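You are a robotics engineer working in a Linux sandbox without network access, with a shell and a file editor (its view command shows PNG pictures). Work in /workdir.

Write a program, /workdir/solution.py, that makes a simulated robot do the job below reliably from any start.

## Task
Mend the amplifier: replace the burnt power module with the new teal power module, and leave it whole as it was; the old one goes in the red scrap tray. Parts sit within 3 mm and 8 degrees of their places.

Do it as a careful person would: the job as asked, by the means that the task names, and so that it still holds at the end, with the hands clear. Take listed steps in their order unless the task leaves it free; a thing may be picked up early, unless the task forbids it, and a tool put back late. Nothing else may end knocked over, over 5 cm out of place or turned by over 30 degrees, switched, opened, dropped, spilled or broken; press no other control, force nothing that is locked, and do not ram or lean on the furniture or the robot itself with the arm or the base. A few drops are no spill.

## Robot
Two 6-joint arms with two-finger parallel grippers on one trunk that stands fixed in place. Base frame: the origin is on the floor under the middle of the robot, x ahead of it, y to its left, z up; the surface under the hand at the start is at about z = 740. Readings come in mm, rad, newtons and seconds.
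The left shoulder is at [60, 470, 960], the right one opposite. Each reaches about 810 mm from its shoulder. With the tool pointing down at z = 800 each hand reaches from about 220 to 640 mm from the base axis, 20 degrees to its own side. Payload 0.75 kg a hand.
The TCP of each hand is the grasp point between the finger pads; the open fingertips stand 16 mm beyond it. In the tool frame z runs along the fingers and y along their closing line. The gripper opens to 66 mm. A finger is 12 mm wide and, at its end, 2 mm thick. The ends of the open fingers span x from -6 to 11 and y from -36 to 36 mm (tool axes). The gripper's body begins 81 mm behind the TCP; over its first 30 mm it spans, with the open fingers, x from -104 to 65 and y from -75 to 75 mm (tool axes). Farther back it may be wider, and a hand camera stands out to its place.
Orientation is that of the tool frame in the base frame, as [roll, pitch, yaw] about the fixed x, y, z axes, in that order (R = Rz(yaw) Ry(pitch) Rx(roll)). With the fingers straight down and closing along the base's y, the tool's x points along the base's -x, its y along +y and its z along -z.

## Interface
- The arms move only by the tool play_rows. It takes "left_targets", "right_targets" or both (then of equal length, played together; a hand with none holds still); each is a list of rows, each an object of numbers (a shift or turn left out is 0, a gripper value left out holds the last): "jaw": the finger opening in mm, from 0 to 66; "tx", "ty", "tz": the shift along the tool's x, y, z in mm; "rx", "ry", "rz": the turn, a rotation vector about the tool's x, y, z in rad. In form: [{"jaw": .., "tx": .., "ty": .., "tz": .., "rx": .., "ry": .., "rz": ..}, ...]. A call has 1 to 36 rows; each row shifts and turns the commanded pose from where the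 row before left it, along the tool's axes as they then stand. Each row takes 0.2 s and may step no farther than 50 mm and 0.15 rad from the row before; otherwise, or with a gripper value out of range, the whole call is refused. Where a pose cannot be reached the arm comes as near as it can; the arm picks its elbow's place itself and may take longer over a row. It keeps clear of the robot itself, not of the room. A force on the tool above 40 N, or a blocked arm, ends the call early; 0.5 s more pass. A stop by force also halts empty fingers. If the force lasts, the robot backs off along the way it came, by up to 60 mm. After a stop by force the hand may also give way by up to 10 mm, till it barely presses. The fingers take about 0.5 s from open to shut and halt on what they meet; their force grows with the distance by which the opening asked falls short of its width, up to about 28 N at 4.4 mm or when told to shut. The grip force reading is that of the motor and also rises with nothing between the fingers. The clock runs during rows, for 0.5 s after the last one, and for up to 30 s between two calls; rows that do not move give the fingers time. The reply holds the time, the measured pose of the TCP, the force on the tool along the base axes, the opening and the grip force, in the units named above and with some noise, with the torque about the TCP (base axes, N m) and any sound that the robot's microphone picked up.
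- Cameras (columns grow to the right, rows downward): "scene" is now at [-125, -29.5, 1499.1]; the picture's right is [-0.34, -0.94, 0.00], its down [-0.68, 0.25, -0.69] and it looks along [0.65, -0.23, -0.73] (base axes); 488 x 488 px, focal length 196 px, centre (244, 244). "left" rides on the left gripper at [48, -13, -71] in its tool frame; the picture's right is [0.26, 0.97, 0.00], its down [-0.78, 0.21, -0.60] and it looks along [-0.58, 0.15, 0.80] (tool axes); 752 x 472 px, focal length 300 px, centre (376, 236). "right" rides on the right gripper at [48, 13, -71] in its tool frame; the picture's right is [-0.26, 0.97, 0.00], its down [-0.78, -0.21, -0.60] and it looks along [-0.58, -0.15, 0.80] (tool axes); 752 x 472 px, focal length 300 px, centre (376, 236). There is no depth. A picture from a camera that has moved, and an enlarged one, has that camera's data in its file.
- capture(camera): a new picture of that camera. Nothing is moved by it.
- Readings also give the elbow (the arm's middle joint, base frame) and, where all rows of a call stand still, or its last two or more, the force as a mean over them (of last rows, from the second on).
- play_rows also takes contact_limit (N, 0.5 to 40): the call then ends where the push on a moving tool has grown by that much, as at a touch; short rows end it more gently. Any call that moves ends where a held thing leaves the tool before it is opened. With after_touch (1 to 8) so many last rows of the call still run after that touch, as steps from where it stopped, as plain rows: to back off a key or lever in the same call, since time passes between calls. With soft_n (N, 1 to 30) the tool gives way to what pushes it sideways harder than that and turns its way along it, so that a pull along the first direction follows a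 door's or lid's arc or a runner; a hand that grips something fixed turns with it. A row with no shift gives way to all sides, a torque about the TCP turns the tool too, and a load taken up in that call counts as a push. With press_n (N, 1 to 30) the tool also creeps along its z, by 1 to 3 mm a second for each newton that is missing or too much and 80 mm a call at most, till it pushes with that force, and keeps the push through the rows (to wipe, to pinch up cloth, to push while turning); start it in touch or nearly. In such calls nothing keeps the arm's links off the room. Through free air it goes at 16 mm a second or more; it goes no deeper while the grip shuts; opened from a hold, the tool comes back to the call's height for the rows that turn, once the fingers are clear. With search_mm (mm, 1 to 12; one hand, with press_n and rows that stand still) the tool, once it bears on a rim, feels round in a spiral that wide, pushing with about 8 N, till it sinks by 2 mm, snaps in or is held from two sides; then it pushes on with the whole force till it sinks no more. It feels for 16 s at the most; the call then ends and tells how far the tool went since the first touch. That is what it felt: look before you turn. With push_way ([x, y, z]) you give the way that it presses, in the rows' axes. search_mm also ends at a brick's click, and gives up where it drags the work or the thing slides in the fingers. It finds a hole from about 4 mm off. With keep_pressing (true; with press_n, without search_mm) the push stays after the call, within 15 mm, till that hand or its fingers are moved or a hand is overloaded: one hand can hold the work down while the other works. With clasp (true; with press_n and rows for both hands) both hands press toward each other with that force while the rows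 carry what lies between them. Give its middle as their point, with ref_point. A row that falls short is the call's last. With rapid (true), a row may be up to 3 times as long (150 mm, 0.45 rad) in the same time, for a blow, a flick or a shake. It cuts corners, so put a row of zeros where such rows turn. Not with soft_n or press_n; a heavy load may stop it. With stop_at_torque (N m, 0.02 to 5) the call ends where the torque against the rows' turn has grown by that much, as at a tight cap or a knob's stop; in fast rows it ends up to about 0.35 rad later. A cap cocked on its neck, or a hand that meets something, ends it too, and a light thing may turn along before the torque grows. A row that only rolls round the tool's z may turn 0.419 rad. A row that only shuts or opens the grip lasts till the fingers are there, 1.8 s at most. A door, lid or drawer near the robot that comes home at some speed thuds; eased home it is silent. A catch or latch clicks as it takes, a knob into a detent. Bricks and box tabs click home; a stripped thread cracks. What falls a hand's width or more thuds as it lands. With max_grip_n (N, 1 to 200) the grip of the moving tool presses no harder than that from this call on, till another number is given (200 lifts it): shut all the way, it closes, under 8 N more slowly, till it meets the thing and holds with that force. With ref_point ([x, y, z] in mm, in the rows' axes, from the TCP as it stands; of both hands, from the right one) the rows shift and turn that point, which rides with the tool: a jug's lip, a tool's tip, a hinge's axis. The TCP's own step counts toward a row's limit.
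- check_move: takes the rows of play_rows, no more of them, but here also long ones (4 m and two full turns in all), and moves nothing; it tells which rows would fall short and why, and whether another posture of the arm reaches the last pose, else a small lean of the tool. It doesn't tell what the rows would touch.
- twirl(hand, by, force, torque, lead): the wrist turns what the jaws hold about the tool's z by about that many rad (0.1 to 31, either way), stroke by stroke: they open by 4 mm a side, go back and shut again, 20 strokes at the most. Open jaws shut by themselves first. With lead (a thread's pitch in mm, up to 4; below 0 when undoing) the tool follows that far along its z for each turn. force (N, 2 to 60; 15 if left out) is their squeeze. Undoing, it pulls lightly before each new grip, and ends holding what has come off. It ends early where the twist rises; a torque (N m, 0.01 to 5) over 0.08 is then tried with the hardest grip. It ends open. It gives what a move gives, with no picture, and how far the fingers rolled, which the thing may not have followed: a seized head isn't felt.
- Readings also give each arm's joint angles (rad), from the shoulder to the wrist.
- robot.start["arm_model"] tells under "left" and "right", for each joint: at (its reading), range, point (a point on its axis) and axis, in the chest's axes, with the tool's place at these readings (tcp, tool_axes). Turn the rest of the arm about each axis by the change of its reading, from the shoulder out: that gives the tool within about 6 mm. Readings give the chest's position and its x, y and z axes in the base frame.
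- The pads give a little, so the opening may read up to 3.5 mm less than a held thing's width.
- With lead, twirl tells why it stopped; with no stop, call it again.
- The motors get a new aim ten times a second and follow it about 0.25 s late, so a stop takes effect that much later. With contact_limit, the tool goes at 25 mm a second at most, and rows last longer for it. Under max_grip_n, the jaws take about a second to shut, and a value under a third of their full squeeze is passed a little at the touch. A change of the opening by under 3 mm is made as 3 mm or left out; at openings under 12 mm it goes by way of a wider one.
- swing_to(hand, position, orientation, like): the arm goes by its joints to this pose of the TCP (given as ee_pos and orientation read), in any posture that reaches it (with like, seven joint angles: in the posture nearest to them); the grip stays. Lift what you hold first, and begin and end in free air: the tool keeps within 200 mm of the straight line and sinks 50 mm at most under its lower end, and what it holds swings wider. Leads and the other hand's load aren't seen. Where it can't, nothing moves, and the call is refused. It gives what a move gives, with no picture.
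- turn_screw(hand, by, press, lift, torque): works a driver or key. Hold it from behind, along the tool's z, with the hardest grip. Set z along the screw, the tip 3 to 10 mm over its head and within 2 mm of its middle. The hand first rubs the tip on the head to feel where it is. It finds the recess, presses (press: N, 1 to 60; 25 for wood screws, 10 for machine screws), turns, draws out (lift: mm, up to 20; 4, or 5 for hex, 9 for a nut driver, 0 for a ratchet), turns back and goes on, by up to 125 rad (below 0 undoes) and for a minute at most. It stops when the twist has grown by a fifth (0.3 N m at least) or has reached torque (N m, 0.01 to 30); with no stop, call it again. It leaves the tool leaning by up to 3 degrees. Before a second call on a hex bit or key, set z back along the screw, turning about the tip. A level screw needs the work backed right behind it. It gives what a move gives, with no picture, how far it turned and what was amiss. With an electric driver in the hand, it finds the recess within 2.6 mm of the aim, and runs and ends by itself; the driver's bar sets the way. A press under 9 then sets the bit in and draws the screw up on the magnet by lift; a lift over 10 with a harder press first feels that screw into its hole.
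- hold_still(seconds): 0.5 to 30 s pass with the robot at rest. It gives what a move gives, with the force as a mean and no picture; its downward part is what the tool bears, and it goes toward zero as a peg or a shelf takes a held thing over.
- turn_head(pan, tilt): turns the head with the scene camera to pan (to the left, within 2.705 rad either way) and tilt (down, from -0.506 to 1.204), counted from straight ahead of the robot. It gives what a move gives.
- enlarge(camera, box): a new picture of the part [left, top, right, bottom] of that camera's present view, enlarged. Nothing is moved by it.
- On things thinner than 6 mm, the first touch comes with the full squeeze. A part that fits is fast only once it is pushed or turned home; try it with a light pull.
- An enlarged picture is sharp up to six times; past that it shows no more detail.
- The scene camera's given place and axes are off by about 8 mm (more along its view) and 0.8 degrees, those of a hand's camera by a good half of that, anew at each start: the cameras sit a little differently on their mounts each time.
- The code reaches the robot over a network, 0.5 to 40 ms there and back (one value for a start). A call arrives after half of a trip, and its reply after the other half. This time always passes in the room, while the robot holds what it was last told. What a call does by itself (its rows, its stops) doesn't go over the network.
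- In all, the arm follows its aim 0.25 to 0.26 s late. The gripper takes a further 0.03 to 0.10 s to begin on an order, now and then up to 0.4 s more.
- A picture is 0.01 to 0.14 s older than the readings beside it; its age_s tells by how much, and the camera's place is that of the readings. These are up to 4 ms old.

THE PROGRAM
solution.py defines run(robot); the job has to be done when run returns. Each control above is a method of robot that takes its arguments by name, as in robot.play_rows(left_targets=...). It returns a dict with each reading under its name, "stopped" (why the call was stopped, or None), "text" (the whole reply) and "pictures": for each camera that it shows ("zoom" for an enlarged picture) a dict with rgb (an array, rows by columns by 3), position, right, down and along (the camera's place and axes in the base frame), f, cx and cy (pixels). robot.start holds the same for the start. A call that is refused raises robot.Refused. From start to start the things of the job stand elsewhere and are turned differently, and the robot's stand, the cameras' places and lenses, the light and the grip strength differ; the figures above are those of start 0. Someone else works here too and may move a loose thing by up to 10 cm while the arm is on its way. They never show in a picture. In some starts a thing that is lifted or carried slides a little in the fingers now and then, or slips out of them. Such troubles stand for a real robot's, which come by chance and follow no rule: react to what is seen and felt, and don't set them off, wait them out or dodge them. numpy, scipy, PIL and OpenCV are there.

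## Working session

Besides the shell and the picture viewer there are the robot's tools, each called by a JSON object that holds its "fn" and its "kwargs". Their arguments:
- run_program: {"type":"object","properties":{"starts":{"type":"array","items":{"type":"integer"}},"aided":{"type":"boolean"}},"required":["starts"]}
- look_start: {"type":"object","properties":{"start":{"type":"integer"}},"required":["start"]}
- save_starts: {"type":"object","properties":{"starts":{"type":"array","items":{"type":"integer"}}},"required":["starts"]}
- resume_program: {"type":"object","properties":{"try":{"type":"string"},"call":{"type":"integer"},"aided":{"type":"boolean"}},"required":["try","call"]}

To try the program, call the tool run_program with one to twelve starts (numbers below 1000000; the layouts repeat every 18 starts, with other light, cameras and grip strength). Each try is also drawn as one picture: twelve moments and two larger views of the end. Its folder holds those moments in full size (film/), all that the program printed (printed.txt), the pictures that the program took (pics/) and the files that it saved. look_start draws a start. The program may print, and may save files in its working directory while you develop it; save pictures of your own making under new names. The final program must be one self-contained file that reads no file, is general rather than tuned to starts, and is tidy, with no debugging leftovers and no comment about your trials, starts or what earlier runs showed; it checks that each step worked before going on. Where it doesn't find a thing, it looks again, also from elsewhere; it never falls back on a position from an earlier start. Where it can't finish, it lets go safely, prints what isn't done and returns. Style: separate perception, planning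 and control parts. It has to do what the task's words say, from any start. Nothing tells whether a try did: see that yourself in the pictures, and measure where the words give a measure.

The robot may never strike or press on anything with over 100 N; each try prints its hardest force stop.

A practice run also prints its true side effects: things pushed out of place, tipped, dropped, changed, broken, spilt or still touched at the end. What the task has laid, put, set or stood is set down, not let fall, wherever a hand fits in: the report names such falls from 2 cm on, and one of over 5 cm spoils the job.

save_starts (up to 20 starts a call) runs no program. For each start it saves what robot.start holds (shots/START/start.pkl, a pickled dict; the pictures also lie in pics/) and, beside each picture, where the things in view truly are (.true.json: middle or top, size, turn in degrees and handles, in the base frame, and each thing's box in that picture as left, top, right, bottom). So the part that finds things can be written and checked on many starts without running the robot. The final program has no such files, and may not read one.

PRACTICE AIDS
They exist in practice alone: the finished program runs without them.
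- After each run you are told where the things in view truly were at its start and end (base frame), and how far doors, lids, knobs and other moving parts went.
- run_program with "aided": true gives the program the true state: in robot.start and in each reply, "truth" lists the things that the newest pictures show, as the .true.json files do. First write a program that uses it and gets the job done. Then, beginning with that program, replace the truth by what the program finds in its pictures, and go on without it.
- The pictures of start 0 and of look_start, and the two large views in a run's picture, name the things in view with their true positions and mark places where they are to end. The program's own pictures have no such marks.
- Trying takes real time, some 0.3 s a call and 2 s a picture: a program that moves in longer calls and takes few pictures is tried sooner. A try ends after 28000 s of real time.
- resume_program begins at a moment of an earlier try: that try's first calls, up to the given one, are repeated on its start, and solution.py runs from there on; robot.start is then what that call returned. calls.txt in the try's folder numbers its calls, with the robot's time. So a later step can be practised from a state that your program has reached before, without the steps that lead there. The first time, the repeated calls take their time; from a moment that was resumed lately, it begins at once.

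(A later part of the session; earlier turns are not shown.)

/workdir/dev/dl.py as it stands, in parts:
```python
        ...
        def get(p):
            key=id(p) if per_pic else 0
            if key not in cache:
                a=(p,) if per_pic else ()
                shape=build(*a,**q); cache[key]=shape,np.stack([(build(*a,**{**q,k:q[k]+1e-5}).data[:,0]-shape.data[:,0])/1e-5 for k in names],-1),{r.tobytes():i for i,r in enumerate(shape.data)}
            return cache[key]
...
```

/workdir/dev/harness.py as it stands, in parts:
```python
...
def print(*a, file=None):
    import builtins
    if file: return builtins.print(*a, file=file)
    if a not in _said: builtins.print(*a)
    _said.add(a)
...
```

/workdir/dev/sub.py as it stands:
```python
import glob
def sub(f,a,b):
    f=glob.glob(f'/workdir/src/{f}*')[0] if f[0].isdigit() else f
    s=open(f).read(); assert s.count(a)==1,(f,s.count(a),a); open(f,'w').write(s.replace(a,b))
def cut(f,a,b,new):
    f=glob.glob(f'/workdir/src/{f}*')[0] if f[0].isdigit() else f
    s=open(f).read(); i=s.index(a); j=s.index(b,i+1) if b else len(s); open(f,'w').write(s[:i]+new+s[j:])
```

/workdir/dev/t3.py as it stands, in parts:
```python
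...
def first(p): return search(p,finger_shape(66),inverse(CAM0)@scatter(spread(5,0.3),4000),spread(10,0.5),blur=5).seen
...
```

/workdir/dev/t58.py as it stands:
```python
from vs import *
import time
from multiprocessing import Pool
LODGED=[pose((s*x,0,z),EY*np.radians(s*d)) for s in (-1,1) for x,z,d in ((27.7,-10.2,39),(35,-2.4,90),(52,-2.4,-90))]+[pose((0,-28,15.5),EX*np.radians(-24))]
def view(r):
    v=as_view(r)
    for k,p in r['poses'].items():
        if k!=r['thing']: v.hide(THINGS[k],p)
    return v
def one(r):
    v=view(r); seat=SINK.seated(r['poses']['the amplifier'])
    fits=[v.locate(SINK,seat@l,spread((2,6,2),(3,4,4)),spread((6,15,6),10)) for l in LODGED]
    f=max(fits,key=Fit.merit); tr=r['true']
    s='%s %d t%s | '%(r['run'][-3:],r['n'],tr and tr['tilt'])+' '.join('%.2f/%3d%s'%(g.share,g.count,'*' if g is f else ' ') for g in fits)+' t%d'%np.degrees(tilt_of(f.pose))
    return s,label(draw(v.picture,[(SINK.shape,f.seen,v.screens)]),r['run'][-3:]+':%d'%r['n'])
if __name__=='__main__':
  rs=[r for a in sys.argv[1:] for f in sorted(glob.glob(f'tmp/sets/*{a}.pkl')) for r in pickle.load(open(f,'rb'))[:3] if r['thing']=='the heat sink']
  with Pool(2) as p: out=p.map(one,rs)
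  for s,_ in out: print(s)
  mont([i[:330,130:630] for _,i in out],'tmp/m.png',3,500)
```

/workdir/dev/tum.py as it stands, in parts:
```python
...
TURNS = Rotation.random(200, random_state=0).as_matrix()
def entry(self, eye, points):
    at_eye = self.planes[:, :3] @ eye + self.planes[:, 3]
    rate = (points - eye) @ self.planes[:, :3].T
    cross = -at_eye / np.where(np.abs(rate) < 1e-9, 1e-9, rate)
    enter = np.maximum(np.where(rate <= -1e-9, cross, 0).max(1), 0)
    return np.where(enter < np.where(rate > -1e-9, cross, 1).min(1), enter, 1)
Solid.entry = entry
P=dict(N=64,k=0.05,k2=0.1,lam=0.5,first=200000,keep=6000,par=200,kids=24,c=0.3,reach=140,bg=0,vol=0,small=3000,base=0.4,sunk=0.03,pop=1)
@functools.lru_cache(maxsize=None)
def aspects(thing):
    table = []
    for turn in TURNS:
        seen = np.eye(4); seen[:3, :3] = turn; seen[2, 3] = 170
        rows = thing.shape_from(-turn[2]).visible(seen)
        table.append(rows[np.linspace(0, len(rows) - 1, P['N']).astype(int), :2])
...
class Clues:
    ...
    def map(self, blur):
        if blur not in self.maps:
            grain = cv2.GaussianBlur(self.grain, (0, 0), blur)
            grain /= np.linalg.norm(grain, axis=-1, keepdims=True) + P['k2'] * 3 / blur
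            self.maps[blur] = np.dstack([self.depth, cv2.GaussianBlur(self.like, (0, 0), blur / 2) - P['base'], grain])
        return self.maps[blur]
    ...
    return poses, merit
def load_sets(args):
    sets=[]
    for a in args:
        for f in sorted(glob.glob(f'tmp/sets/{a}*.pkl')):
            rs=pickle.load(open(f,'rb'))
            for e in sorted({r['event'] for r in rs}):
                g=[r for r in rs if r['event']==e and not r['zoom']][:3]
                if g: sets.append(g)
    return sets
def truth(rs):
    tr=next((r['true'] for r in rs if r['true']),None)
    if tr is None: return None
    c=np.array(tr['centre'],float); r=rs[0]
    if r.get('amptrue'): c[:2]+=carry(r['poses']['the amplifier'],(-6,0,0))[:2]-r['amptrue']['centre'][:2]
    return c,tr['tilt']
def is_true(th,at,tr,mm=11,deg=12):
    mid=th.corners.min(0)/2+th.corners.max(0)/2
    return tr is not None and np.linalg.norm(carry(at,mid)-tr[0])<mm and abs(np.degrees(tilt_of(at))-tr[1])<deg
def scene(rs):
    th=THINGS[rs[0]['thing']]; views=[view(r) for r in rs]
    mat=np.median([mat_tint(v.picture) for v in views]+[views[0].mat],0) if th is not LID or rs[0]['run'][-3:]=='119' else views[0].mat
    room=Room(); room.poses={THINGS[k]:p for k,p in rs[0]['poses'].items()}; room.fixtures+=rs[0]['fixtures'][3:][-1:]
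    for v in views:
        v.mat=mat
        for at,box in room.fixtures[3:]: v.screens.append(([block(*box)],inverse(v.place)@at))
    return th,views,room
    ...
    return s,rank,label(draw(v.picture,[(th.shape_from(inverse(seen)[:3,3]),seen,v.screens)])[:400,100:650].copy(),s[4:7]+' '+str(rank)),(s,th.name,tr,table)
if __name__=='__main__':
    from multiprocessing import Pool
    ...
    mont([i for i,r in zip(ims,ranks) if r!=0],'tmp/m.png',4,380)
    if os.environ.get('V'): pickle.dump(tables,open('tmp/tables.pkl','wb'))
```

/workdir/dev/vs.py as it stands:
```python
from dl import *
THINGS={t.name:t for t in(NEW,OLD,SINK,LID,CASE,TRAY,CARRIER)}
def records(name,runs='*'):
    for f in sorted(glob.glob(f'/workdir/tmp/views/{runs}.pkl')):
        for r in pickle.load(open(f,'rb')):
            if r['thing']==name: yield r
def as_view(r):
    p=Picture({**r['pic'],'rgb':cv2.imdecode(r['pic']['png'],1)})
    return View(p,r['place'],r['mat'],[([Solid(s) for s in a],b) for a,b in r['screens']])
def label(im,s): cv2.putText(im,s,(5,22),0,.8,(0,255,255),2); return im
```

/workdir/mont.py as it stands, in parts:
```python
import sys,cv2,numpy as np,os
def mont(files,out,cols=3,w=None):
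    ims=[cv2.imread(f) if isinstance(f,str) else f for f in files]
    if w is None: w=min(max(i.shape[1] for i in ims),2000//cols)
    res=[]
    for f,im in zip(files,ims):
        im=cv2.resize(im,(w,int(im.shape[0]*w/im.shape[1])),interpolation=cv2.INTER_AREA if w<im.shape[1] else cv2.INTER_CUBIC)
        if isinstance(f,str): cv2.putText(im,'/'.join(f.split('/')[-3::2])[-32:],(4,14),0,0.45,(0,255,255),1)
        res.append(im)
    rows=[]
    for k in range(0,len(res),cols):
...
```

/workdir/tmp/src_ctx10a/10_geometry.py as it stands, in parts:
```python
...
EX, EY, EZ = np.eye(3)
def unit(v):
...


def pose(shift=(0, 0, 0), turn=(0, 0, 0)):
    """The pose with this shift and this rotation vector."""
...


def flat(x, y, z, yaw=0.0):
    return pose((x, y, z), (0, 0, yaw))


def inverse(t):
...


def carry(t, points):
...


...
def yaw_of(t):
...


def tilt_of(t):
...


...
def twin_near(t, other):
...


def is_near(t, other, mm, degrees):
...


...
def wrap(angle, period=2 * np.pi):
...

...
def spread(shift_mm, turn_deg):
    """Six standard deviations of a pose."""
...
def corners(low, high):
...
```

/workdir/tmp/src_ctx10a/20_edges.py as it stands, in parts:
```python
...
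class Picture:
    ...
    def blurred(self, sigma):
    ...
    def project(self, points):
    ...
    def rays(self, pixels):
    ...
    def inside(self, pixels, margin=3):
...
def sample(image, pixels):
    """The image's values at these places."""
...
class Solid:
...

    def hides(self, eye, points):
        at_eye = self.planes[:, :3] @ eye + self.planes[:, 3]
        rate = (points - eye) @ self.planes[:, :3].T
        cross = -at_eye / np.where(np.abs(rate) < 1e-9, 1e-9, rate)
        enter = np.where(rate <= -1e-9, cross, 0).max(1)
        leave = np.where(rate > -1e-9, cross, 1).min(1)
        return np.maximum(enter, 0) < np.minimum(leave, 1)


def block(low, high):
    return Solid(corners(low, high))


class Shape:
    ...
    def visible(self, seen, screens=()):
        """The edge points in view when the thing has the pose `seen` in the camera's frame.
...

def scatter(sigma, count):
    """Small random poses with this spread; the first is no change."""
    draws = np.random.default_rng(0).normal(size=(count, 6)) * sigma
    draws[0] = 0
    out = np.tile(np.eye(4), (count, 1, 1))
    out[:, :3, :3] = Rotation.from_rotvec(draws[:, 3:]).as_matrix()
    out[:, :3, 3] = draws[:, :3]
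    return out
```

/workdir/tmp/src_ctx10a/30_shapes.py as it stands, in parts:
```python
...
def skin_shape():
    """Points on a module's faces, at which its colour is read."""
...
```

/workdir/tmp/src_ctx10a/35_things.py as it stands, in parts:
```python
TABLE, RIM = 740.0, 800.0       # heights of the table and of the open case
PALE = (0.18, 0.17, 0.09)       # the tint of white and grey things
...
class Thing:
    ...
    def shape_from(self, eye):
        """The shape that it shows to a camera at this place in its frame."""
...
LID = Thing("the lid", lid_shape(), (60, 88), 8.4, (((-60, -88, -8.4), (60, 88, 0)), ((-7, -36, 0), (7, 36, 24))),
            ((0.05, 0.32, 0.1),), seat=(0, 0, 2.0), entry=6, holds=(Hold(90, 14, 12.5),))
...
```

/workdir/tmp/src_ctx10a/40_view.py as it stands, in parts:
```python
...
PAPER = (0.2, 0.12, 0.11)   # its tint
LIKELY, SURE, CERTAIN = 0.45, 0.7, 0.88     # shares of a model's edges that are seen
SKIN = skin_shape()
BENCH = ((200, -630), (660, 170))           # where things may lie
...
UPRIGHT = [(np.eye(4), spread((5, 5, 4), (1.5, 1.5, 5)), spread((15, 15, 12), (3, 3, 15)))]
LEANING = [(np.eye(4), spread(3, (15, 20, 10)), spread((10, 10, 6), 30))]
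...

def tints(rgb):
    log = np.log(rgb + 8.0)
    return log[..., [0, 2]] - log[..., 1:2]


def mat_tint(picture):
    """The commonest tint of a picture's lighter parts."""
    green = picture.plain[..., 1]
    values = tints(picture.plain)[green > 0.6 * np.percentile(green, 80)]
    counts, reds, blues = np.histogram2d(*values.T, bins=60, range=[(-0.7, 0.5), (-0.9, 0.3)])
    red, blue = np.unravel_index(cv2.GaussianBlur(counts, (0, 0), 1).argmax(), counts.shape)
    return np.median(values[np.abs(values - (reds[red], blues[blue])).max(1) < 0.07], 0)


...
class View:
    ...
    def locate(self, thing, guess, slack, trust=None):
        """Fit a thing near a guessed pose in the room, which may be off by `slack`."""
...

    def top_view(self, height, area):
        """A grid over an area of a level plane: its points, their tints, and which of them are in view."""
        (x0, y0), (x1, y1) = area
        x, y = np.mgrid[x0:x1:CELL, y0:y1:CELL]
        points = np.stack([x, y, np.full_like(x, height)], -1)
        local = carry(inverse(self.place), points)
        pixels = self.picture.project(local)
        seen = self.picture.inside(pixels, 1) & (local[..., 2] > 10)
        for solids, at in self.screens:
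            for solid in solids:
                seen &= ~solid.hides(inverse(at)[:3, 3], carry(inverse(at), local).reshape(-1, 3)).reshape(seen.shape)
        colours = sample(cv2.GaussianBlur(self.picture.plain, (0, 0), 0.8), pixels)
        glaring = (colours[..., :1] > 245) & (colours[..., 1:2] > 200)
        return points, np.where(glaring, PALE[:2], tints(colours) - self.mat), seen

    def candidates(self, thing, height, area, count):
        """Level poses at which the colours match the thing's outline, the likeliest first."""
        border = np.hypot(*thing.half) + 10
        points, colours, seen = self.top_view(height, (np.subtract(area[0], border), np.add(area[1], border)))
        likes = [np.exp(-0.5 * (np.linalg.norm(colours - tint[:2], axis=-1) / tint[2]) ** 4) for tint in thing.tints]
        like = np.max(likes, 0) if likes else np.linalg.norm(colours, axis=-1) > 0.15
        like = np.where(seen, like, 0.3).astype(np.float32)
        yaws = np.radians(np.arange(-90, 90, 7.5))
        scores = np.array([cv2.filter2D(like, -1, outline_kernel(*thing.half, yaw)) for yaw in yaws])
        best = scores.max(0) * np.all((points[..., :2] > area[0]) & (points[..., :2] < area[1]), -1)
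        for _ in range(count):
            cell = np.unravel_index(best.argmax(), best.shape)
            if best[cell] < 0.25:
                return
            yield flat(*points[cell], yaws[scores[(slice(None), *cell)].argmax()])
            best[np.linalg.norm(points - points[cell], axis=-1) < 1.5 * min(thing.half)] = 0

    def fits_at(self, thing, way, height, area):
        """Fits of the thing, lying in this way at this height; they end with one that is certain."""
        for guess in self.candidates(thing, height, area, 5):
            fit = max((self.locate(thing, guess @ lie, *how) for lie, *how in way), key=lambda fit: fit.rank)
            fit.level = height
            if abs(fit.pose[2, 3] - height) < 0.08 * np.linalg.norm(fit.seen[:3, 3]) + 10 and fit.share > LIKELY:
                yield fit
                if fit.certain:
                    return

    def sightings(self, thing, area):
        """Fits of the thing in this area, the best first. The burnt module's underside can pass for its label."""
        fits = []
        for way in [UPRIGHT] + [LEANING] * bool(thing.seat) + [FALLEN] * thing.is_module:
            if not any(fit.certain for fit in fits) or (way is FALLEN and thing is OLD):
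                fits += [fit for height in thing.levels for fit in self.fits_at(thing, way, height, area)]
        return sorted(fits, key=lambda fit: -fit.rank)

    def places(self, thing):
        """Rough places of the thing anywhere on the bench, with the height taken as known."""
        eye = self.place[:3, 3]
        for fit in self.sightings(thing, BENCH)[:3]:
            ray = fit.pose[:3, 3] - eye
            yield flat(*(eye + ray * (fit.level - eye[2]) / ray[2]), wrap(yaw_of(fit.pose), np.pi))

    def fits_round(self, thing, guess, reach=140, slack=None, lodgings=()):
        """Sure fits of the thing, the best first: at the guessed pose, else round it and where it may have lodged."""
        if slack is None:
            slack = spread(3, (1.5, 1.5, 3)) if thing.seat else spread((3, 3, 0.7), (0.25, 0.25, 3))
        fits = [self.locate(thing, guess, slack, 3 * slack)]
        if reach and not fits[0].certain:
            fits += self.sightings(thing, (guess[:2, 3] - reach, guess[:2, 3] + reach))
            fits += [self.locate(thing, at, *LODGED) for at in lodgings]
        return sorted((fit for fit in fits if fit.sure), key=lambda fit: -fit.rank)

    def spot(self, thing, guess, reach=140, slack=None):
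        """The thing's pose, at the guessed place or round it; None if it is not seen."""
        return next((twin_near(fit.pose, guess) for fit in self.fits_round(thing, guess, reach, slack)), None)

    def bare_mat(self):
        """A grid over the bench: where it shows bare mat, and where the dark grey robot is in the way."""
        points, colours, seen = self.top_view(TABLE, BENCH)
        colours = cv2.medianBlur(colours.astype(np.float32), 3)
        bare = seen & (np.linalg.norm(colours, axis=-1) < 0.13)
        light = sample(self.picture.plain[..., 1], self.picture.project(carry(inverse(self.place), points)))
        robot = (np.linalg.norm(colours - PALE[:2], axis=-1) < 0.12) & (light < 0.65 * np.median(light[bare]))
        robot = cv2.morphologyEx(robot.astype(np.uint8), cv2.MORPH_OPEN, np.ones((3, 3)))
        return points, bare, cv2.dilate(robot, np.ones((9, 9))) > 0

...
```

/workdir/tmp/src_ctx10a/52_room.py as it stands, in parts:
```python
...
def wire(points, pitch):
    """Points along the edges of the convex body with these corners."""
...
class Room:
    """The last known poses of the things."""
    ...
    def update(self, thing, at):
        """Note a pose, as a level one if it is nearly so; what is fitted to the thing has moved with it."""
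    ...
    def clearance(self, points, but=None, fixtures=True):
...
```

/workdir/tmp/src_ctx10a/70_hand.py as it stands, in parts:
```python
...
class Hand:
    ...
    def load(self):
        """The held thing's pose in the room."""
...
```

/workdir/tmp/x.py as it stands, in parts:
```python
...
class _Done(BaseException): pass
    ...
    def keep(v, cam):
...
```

View /workdir/tmp/m.png

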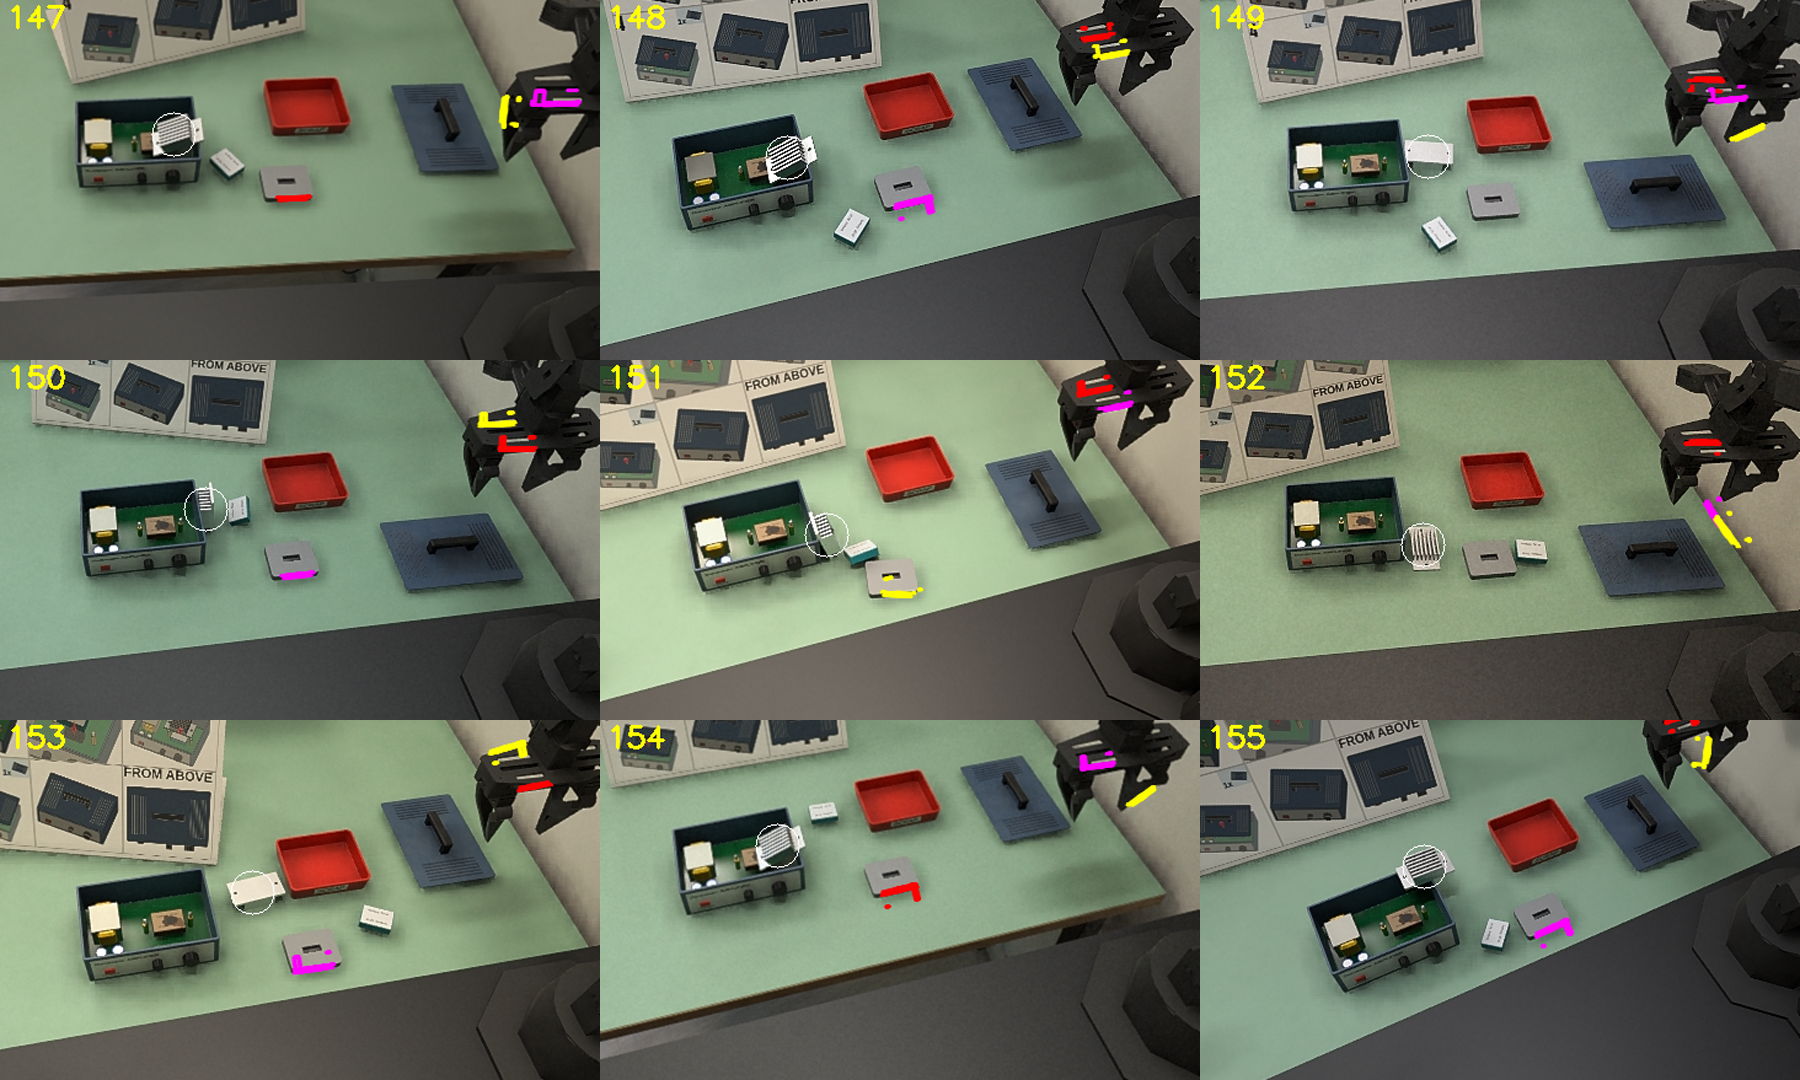

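```bash
cd /workdir && cat > dev/t76.py <<'E'
from tum import *
from multiprocessing import Pool
def one(f):
    rs=pickle.load(open(f,'rb')); tr=truth(rs); th,views,room=scene(rs[-1:]); v=views[0]; v.mat=rs[-1]['mat']
    eye=v.place[:3,3]
    def miss(p): return np.linalg.norm(np.cross(unit(p-eye),tr[0]-eye))
    lim=35+th.half[0]/2; s=''
    for way in (UPRIGHT,LEANING):
        fits=[]
        for h in th.levels:
            for g in v.candidates(th,h,BENCH,6):
                fit=v.locate(th,g,*way[0][1:]); fits.append((fit.rank,g))
        fits.sort(key=lambda x:-x[0]); keep=[]
        for r,g in fits:
            if all(np.linalg.norm((g-q)[:2,3])>60 for _,q in keep): keep.append((r,g))
        s+=' | %s/%d %s'%(next((n for n,(_,p) in enumerate(keep) if miss(p[:3,3])<lim),None),len(keep),np.array([r for r,_ in keep[:3]]))
    return '%s %s t%s'%(f[-7:-4],th.name[4:8],tr[1])+s
cv2.setNumThreads(1)
with Pool(2) as p:
    for s in p.imap(one,sorted(glob.glob('tmp/sets/04[12]*.pkl'))): print(s)
E
export OMP_NUM_THREADS=1 OPENBLAS_NUM_THREADS=1 PYTHONPATH=$PYTHONPATH:dev:.; python3 dev/t76.py
```

```text
147 heat t25 | 0/8 [2.74 0.55 0.53] | 0/8 [2.85 0.61 0.57]
148 heat t29 | 0/7 [2.83 0.6  0.59] | 0/7 [2.88 2.8  2.72]
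149 heat t180 | 3/9 [0.61 0.6  0.59] | 0/9 [0.64 0.63 0.63]
150 heat t92 | 1/8 [2.74 0.63 0.56] | 0/7 [2.8  0.69 0.67]
151 heat t75 | 0/6 [2.82 0.64 0.58] | 0/6 [2.85 0.67 0.62]
152 heat t0 | 0/7 [2.97 0.69 0.66] | 0/7 [2.97 2.72 2.71]
153 heat t180 | 0/5 [0.59 0.59 0.56] | 3/5 [0.68 0.66 0.61]
154 heat t27 | 0/6 [2.78 0.53 0.44] | 0/6 [2.83 0.62 0.57]
155 heat t0 | 0/7 [2.93 0.62 0.6 ] | 0/7 [2.78 0.64 0.62]
156 heat t15 | 4/10 [0.61 0.61 0.57] | 0/10 [0.69 0.64 0.63]
157 heat t25 | 0/7 [2.91 0.67 0.62] | 0/7 [2.82 2.76 0.67]
158 heat t168 | 1/6 [0.62 0.62 0.6 ] | 0/6 [0.7  0.65 0.62]
159 new  t0 | 0/4 [2.71 0.25 0.24] | 0/4 [2.71 0.31 0.27]
160 new  t0 | 0/4 [2.73 0.61 0.19] | 0/4 [2.72 0.58 0.27]
161 new  t180 | 0/3 [0.47 0.31 0.25] | 0/3 [0.64 0.4  0.36]
162 new  t0 | 0/3 [2.88 0.36 0.24] | 0/3 [2.88 0.34 0.24]
163 new  t90 | 3/4 [0.24 0.23 0.21] | 0/4 [2.89 0.31 0.28]
164 new  t90 | 0/4 [2.72 0.33 0.29] | 0/4 [2.75 0.34 0.3 ]
165 new  t180 | 0/4 [0.56 0.23 0.23] | 0/4 [2.74 0.27 0.24]
166 new  t0 | None/4 [0.35 0.33 0.29] | None/4 [0.51 0.42 0.39]
167 new  t57 | None/3 [0.28 0.22 0.14] | None/3 [0.28 0.26 0.15]
168 new  t67 | None/2 [0.52 0.36] | None/2 [2.74 0.42]
```

```bash
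cd /workdir && cat > src/42_tumbled.py <<'E'
# ---------------------------------------------------------------------------
# Perception: finding a part that has tumbled
# ---------------------------------------------------------------------------

TURNS = Rotation.random(200, random_state=0)
SIDES = -TURNS.as_matrix()[:, 2]    # the side that each of these turns shows to a camera
FAR = 2000.0
# Rounds of the search: the pictures' blur, the size of a step in mm, and how many poses are kept
STAGES = ((6, 4, 900), (6, 3, 600), (4, 3, 400), (4, 2, 300), (3, 2, 200), (3, 1.5, 150),
          (2, 1, 100), (2, 1, 80), (1.5, 0.7, 60), (1.5, 0.5, 50))


@functools.lru_cache(maxsize=None)
def aspects(thing):
    """For each side of a thing: points on the edges that it shows, with their directions, and points on its faces."""
    inner = np.random.default_rng(0).uniform(thing.corners.min(0), thing.corners.max(0), (500, 3))
    inner = inner[np.any([solid.hides(FAR * EZ, inner) & solid.hides(-FAR * EZ, inner) for solid in thing.solids], 0)][:24]
    edges, faces = [], []
    for side, seen in zip(SIDES, many_poses(170 * EZ, TURNS)):
        rows, eye = thing.shape_from(side).visible(seen), 300 * side
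        edges.append(rows[np.linspace(0, len(rows) - 1, 64).astype(int), :2])
        faces.append(eye + (inner - eye) * np.min([solid.entry(eye, inner) for solid in thing.solids], 0)[:, None])
    return np.array(edges, np.float32), np.array(faces, np.float32)


class Clues:
    """What a view tells of any pose of a part: do edges run as its own would, and has its top the right colour?"""

    def __init__(self, view, thing, backdrops):
        self.view, self.thing, self.maps = view, thing, {}
        behind = self.depths([([block(*box)], inverse(view.place) @ at) for at, box in backdrops])
        self.depth = np.minimum(self.depths(view.screens), behind)
        self.like = np.where(behind < FAR, -0.1, likeness(thing, view.tints(view.picture.plain)) - 0.4).astype(np.float32)
        down, right = np.gradient(view.picture.blurred(0.8), axis=(0, 1))
        self.grain = self.capped(np.dstack([(right ** 2 - down ** 2).mean(-1), (2 * right * down).mean(-1)]), 0.0025)

    @staticmethod
    def capped(field, knee):
        return field / (np.linalg.norm(field, axis=-1, keepdims=True) + knee)

    def depths(self, screens):
        """For each pixel, how far off the nearest of these screens is."""
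        picture = self.view.picture
        ends = FAR * picture.rays(np.dstack(np.meshgrid(*(np.arange(1.5, size, 3) for size in picture.size))))
        share = np.ones(ends.shape[:2], np.float32)
        for solids, at in screens:
            for solid in solids:
                share = np.minimum(share, solid.entry(inverse(at)[:3, 3], carry(inverse(at), ends)))
        return cv2.resize(FAR * share.astype(np.float32), picture.size.tolist(), interpolation=cv2.INTER_NEAREST)

    def read(self, points, blur):
        """Likeness and grain (the edges' direction, as a doubled angle) at these points; less where few are in view."""
        if blur not in self.maps:
            grain = self.capped(cv2.GaussianBlur(self.grain, (0, 0), blur), 0.3 / blur)
            self.maps[blur] = np.dstack([self.depth, cv2.GaussianBlur(self.like, (0, 0), blur / 2), grain])
        pixels = self.view.picture.project(points)
        values = sample(self.maps[blur], pixels)
        shown = self.view.picture.inside(pixels) & (points[..., 2] > 15) & (points[..., 2] < values[..., 0] + 3)
        return np.moveaxis(values[..., 1:], -1, 0) * shown / (0.3 + 0.7 * shown.mean(1, keepdims=True))

    def scores(self, poses, blur, edges=True):
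        seen = (inverse(self.view.place) @ poses).astype(np.float32)
        turn, shift = np.swapaxes(seen[:, :3, :3], 1, 2), seen[:, None, :3, 3]
        outlines, faces = aspects(self.thing)
        score = LAM * self.read(faces[(poses[:, 2, :3] @ SIDES.T).argmax(1)] @ turn + shift, blur)[0].mean(1)
        if edges:
            rows = outlines[((turn @ seen[:, :3, 3:])[..., 0] @ SIDES.T).argmin(1)]
            points, along = rows[:, :, 0] @ turn + shift, rows[:, :, 1] @ turn
            x, y = np.moveaxis(unit(along[..., :2] * points[..., 2:] - points[..., :2] * along[..., 2:]), -1, 0)
            _, straight, slanting = self.read(points, blur)
            score += np.mean(straight * (y * y - x * x) - slanting * 2 * x * y, 1)
        return score


def heights(thing, poses):
    """How far above the table the thing's lowest corner is in each of these poses."""
    return (poses[:, 2, :3] @ thing.corners.T).min(1) + poses[:, 2, 3] - TABLE


def random_lies(thing, middle, count):
    """Poses round a place: on any face, level or leaning, on the table or above it."""
    draw = np.random.default_rng(0)
    faces = np.radians([(0, 0, 0), (0, 90, 0), (90, 0, 0), (180, 0, 0)])[:1 if thing is LID else 4]
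    lean = draw.normal(size=(count, 3)) * (0.4, 0.4, 0) * (draw.random((count, 1)) < 0.7)
    yaw = np.outer(draw.uniform(0, 2 * np.pi, count), EZ)
    lean, yaw, face = map(Rotation.from_rotvec, (lean, yaw, draw.choice(faces, count)))
    poses = many_poses(middle + draw.uniform(-REACH, REACH, (count, 3)), lean * yaw * face)
    poses[:, 2, 3] += np.maximum(draw.uniform(-50, 65, count), 0) - heights(thing, poses)
    return poses


def tumbled_poses(thing, views, middle, backdrops):
    """Poses round a place that suit all the views, with their scores, the best first.
    The best of many random poses climb towards better ones."""
    clues = [Clues(view, thing, backdrops) for view in views]

    def scores(poses, blur, edges=True):
        parts = np.array_split(poses, len(poses) // 2000 + 1)
        seen = np.concatenate([np.mean([clue.scores(part, blur, edges) for clue in clues], 0) for part in parts])
        return seen + 0.03 * np.minimum(heights(thing, poses) + 2, 0)

    poses = random_lies(thing, middle, 300000)
    for edges, keep in ((False, 10000), (True, 1800)):
        poses = poses[np.argsort(-scores(poses, 6, edges))[:keep]]
    pivot, size = pose(thing.corners.mean(0)), np.hypot(*thing.half)
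    for seed, (blur, step, keep) in enumerate(STAGES):
        moves = pivot @ scatter(spread(step, np.degrees(1.3 * step / size)) * STEP, 20000 // len(poses), seed) @ inverse(pivot)
        merits = scores((poses[:, None] @ moves).reshape(-1, 4, 4), blur).reshape(len(poses), -1)
        order = np.argsort(-merits.max(1))
        poses, merits = (poses @ moves[merits.argmax(1)])[order], merits.max(1)[order]
        cells = np.c_[(poses @ pivot)[:, :3, 3], size * poses[:, :3, 2], size * np.abs(poses[:, :3, 1])] // 10
        distinct = np.sort(np.unique(cells, axis=0, return_index=True)[1])[:keep]
        poses, merits = poses[distinct], merits[distinct]
    return list(zip(poses, merits))
LAM, STEP = 0.8, 0.8
E
cat > tmp/ed.py <<'E'
from sub import *
sub('10','''def flat(x, y, z''','''def many_poses(shifts, turns):
    out = np.tile(np.eye(4), (len(turns), 1, 1))
    out[:, :3, :3], out[:, :3, 3] = turns.as_matrix(), shifts
    return out


def flat(x, y, z''')
cut('20','def scatter(',None,'''def scatter(sigma, count, seed=0):
    """Small random poses with this spread; the first is no change."""
    draws = np.random.default_rng(seed).normal(size=(count, 6)) * sigma
    draws[0] = 0
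    return many_poses(draws[:, :3], Rotation.from_rotvec(draws[:, 3:]))
''')
cut('20','    def hides(self','def block(','''    def entry(self, eye, points):
        """The share of the way from the eye to each point that is not blocked by the body."""
        at_eye = self.planes[:, :3] @ eye + self.planes[:, 3]
        rate = (points - eye) @ self.planes[:, :3].T
        cross = -at_eye / np.where(np.abs(rate) < 1e-9, 1e-9, rate)
        enter = np.where(rate <= -1e-9, cross, 0).max(-1, initial=0)
        leave = np.where(rate > -1e-9, cross, 1).min(-1, initial=1)
        return np.where(enter < leave, enter, 1)

    def hides(self, eye, points):
        return self.entry(eye, points) < 1


''')
cut('40','LIKELY, SURE','def tints(','''SURE, CERTAIN = 0.7, 0.88   # shares of a model's edges that are seen
SKIN = skin_shape()
BENCH = ((200, -630), (660, 170))   # where things may lie
REACH = 140                         # how far round a guessed place a thing is looked for


''')
sub('40','''def mat_tint(picture):''','''def likeness(thing, colours):
    """From 0 to 1, how well these tints suit the thing; if it has none of its own, any but the mat's do."""
    likes = [np.exp(-0.5 * (np.linalg.norm(colours - tint[:2], axis=-1) / tint[2]) ** 4) for tint in thing.tints]
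    return np.max(likes, 0) if likes else np.linalg.norm(colours, axis=-1) > 0.15


def mat_tint(picture):''')
cut('40','        likes = [np.exp','        yaws =','''        like = np.where(seen, likeness(thing, colours), 0.3).astype(np.float32)
''') if 0 else None
sub('40','''        likes = [np.exp(-0.5 * (np.linalg.norm(colours - tint[:2], axis=-1) / tint[2]) ** 4) for tint in thing.tints]
        like = np.max(likes, 0) if likes else np.linalg.norm(colours, axis=-1) > 0.15
        like = np.where(seen, like, 0.3)''','''        like = np.where(seen, likeness(thing, colours), 0.3)''')
sub('40','''carry(inverse(at), local).reshape(-1, 3)).reshape(seen.shape)
        colours = sample(cv2.GaussianBlur(self.picture.plain, (0, 0), 0.8), pixels)
        glaring = (colours[..., :1] > 245) & (colours[..., 1:2] > 200)
        return points, np.where(glaring, PALE[:2], tints(colours) - self.mat), seen
''','''carry(inverse(at), local))
        return points, self.tints(sample(cv2.GaussianBlur(self.picture.plain, (0, 0), 0.8), pixels)), seen
''')
sub('40','''    def top_view(self''','''    def tints(self, rgb):
        """Less the mat's; glare counts as white."""
        return np.where((rgb[..., :1] > 245) & (rgb[..., 1:2] > 200), PALE[:2], tints(rgb) - self.mat)

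    def top_view(self''')
cut('40','    def fits_at(','    def bare_mat(','''    def sightings(self, thing, area):
        """Fits of the upright thing wherever in this area the colours suggest it, the best first."""
        fits = []
        for height in thing.levels:
            for guess in self.candidates(thing, height, area, 5):
                fit = self.locate(thing, guess, spread((5, 5, 4), (1.5, 1.5, 5)), spread((15, 15, 12), (3, 3, 15)))
                if abs(fit.pose[2, 3] - height) < 0.08 * np.linalg.norm(fit.seen[:3, 3]) + 10:
                    fit.level = height
                    fits.append(fit)
                    if fit.certain:
                        break
        return sorted(fits, key=lambda fit: -fit.rank)

    def places(self, thing):
        """Rough places of the thing anywhere on the bench, with the height taken as known; the likeliest first."""
        eye = self.place[:3, 3]
        for fit in self.sightings(thing, BENCH):
            ray = fit.pose[:3, 3] - eye
            yield flat(*(eye + ray * (fit.level - eye[2]) / ray[2]), wrap(yaw_of(fit.pose), np.pi))

    def best_fit(self, thing, guess, reach=REACH, slack=None):
        """A sure fit of the thing at the guessed pose, else round it; None if there is none."""
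        if slack is None:
            slack = spread(3, (1.5, 1.5, 3)) if thing.seat else spread((3, 3, 0.7), (0.25, 0.25, 3))
        fits = [self.locate(thing, guess, slack, 3 * slack)]
        if reach and not fits[0].certain:
            fits += self.sightings(thing, (guess[:2, 3] - reach, guess[:2, 3] + reach))
        return max((fit for fit in fits if fit.sure), key=lambda fit: fit.rank, default=None)

    def spot(self, thing, guess, reach=REACH, slack=None):
        """The pose of that fit, the same way round as the guess."""
        fit = self.best_fit(thing, guess, reach, slack)
        return fit and twin_near(fit.pose, guess)

''')
E
PYTHONPATH=$PYTHONPATH:dev:. python3 tmp/ed.py
cat > dev/tum2.py <<'E'
from vs import *
from t58 import view
import time
exec(open('dev/tum.py').read()[open('dev/tum.py').read().index('def load_sets'):open('dev/tum.py').read().index('def scene')])
globals().update(eval(os.environ.get('P','{}')))
import dl; vars(dl).update(eval(os.environ.get('P','{}')))
def scene(rs):
    th=THINGS[rs[0]['thing']]; views=[view(r) for r in rs]
    mat=np.median([mat_tint(v.picture) for v in views]+[views[0].mat],0) if th is not LID or rs[0]['run'][-3:]=='119' else views[0].mat
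    room=Room(); room.poses={THINGS[k]:p for k,p in rs[0]['poses'].items()}; room.fixtures+=rs[0]['fixtures'][3:][-1:]
    for v in views: v.mat=mat
    return th,views,room
def one(rs):
    th,views,room=scene(rs); guess=rs[0]['guess']; t=time.process_time(); tr=truth(rs)
    found=tumbled_poses(th,views,guess[:3,3],room.fixtures[3:]); t=time.process_time()-t
    outline=np.vstack([wire(corners(*b),5) for b in th.boxes]); table=[]
    for p,m in found:
        c=room.clearance(carry(p,outline),th)
        if -9<c<12 and not any(is_near(p,q['pose'],6,12) for q in table): table.append(dict(pose=p,merit=m,clear=c,true=is_true(th,p,tr)))
    rank=next((k for k,c in enumerate(table) if c['true']),None)
    s='%s %d %s t%s rank %s/%d top %.2f true %s %.0fs'%(rs[0]['run'][:3]+rs[0]['run'][-4:],rs[0]['n'],th.name[4:8],tr and tr[1],rank,len(table),table[0]['merit'] if table else 0,None if rank is None else '%.2f'%table[rank]['merit'],t)
    table=table[:8]
    if os.environ.get('V'):
        for c in table: c['checks']=[(f.pose,f.share,f.count,f.sure,f.clear,f.rank) for f in [v.locate(th,c['pose'],spread(2,2)) for v in views]]
    return s,rank,(s,th.name,tr,table)
if __name__=='__main__':
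    from multiprocessing import Pool
    cv2.setNumThreads(1); ranks=[];tables=[]
    with Pool(2) as p:
        for s,r,tb in p.imap(one,load_sets(sys.argv[1:])):
            tables.append(tb); ranks.append(r)
            if r!=0 or not os.environ.get('Q'): print(s,flush=True)
    print('first',sum(r==0 for r in ranks),'top8',sum(r is not None and r<8 for r in ranks),'of',len(ranks))
    if os.environ.get('V'): pickle.dump(tables,open('tmp/tables.pkl','wb'))
E
export OMP_NUM_THREADS=1 OPENBLAS_NUM_THREADS=1 PYTHONPATH=$PYTHONPATH:dev:.; time V=1 Q=1 python3 dev/tum2.py 0
```

```text
033t105 178 burn t180 rank 4/30 top 1.13 true 1.07 6s
034t114 174 new  t90 rank 1/45 top 0.72 true 0.71 9s
035t127 74 heat t0 rank None/27 top 0.65 true None 9s
037t114 471 heat t29 rank None/47 top 0.78 true None 9s
042t161 130 new  t180 rank None/27 top 0.63 true None 9s
first 55 top8 57 of 60
real	7m9.716s
user	14m3.682s
sys	0m6.030s
```

```bash
cd /workdir && cat > dev/t77.py <<'E'
from tum2 import *
T=pickle.load(open('tmp/tables.pkl','rb'))
def sup(c,mm=6,deg=10): return [k for k in c['checks'] if k[3] and is_near(k[0],c['pose'],mm,deg)]
for w,drop,need in ((0,.1,2),(0,.2,2),(0.1,.15,2),(0.3,.15,2),(0.05,.15,1),(0.3,.15,1)):
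    res=[]
    for s,name,tr,table in T:
        th=THINGS[name]
        ok=[c for c in table if c['merit']>table[0]['merit']-drop and len(sup(c))>=need and any(k[4] for k in sup(c))]
        if not ok: res.append(('none',s[4:12],'%.2f'%table[0]['merit'] if table else '')); continue
        c=max(ok,key=lambda c:c['merit']+w*sum(k[1] for k in sup(c)))
        at=max(sup(c),key=lambda k:k[1]*np.sqrt(k[2]))[0]
        if not is_true(th,at,tr): res.append(('WRONG',s[4:12],'%.2f t%.0f'%(c['merit'],np.degrees(tilt_of(at)))))
    print(w,drop,need,len(res),res)
print(sorted(round(float(t[0]['merit']),2) for *_,t in T if t and t[0]['true']))
print(sorted(round(float(t[0]['clear'])) for *_,t in T if t and t[0]['true']))
E
export OMP_NUM_THREADS=1 OPENBLAS_NUM_THREADS=1 PYTHONPATH=$PYTHONPATH:dev:.; python3 dev/t77.py
```

```text
0 0.1 2 9 [('WRONG', '105 272 ', '1.00 t81'), ('none', '115 214 ', '0.28'), ('none', '120 72 h', '0.90'), ('none', '127 74 h', '0.65'), ('WRONG', '114 471 ', '0.71 t150'), ('none', '132 81 h', '1.23'), ('none', '161 130 ', '0.63'), ('none', '164 114 ', '0.89'), ('none', '168 115 ', '1.06')]
0 0.2 2 9 [('WRONG', '105 272 ', '1.00 t81'), ('none', '115 214 ', '0.28'), ('none', '120 72 h', '0.90'), ('none', '127 74 h', '0.65'), ('WRONG', '114 471 ', '0.71 t150'), ('none', '132 81 h', '1.23'), ('none', '161 130 ', '0.63'), ('none', '164 114 ', '0.89'), ('none', '168 115 ', '1.06')]
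0.1 0.15 2 8 [('none', '115 214 ', '0.28'), ('none', '120 72 h', '0.90'), ('none', '127 74 h', '0.65'), ('WRONG', '114 471 ', '0.71 t150'), ('none', '132 81 h', '1.23'), ('none', '161 130 ', '0.63'), ('none', '164 114 ', '0.89'), ('none', '168 115 ', '1.06')]
0.3 0.15 2 8 [('none', '115 214 ', '0.28'), ('none', '120 72 h', '0.90'), ('none', '127 74 h', '0.65'), ('WRONG', '114 471 ', '0.71 t150'), ('none', '132 81 h', '1.23'), ('none', '161 130 ', '0.63'), ('none', '164 114 ', '0.89'), ('none', '168 115 ', '1.06')]
0.05 0.15 1 3 [('none', '127 74 h', '0.65'), ('WRONG', '114 471 ', '0.77 t52'), ('none', '161 130 ', '0.63')]
0.3 0.15 1 4 [('none', '127 74 h', '0.65'), ('WRONG', '114 471 ', '0.71 t150'), ('none', '161 130 ', '0.63'), ('WRONG', '164 114 ', '0.85 t53')]
[0.28, 0.57, 0.72, 0.77, 0.77, 0.78, 0.79, 0.83, 0.83, 0.83, 0.85, 0.88, 0.88, 0.88, 0.89, 0.9, 0.9, 0.9, 0.96, 0.97, 0.99, 1.02, 1.04, 1.06, 1.06, 1.07, 1.13, 1.14, 1.14, 1.15, 1.15, 1.15, 1.16, 1.16, 1.16, 1.16, 1.17, 1.17, 1.17, 1.18, 1.18, 1.18, 1.19, 1.2, 1.2, 1.2, 1.2, 1.21, 1.21, 1.21, 1.22, 1.22, 1.23, 1.25, 1.25]
[-5, -4, -4, -4, -3, -3, -3, -3, -2, -2, -2, -2, -2, -2, -1, -1, -1, -1, -1, -1, -1, -1, -1, -1, -1, -1, -1, 0, 0, 0, 0, 0, 0, 0, 0, 0, 0, 0, 0, 0, 0, 0, 0, 0, 0, 1, 1, 1, 1, 1, 1, 1, 1, 2, 2]
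```

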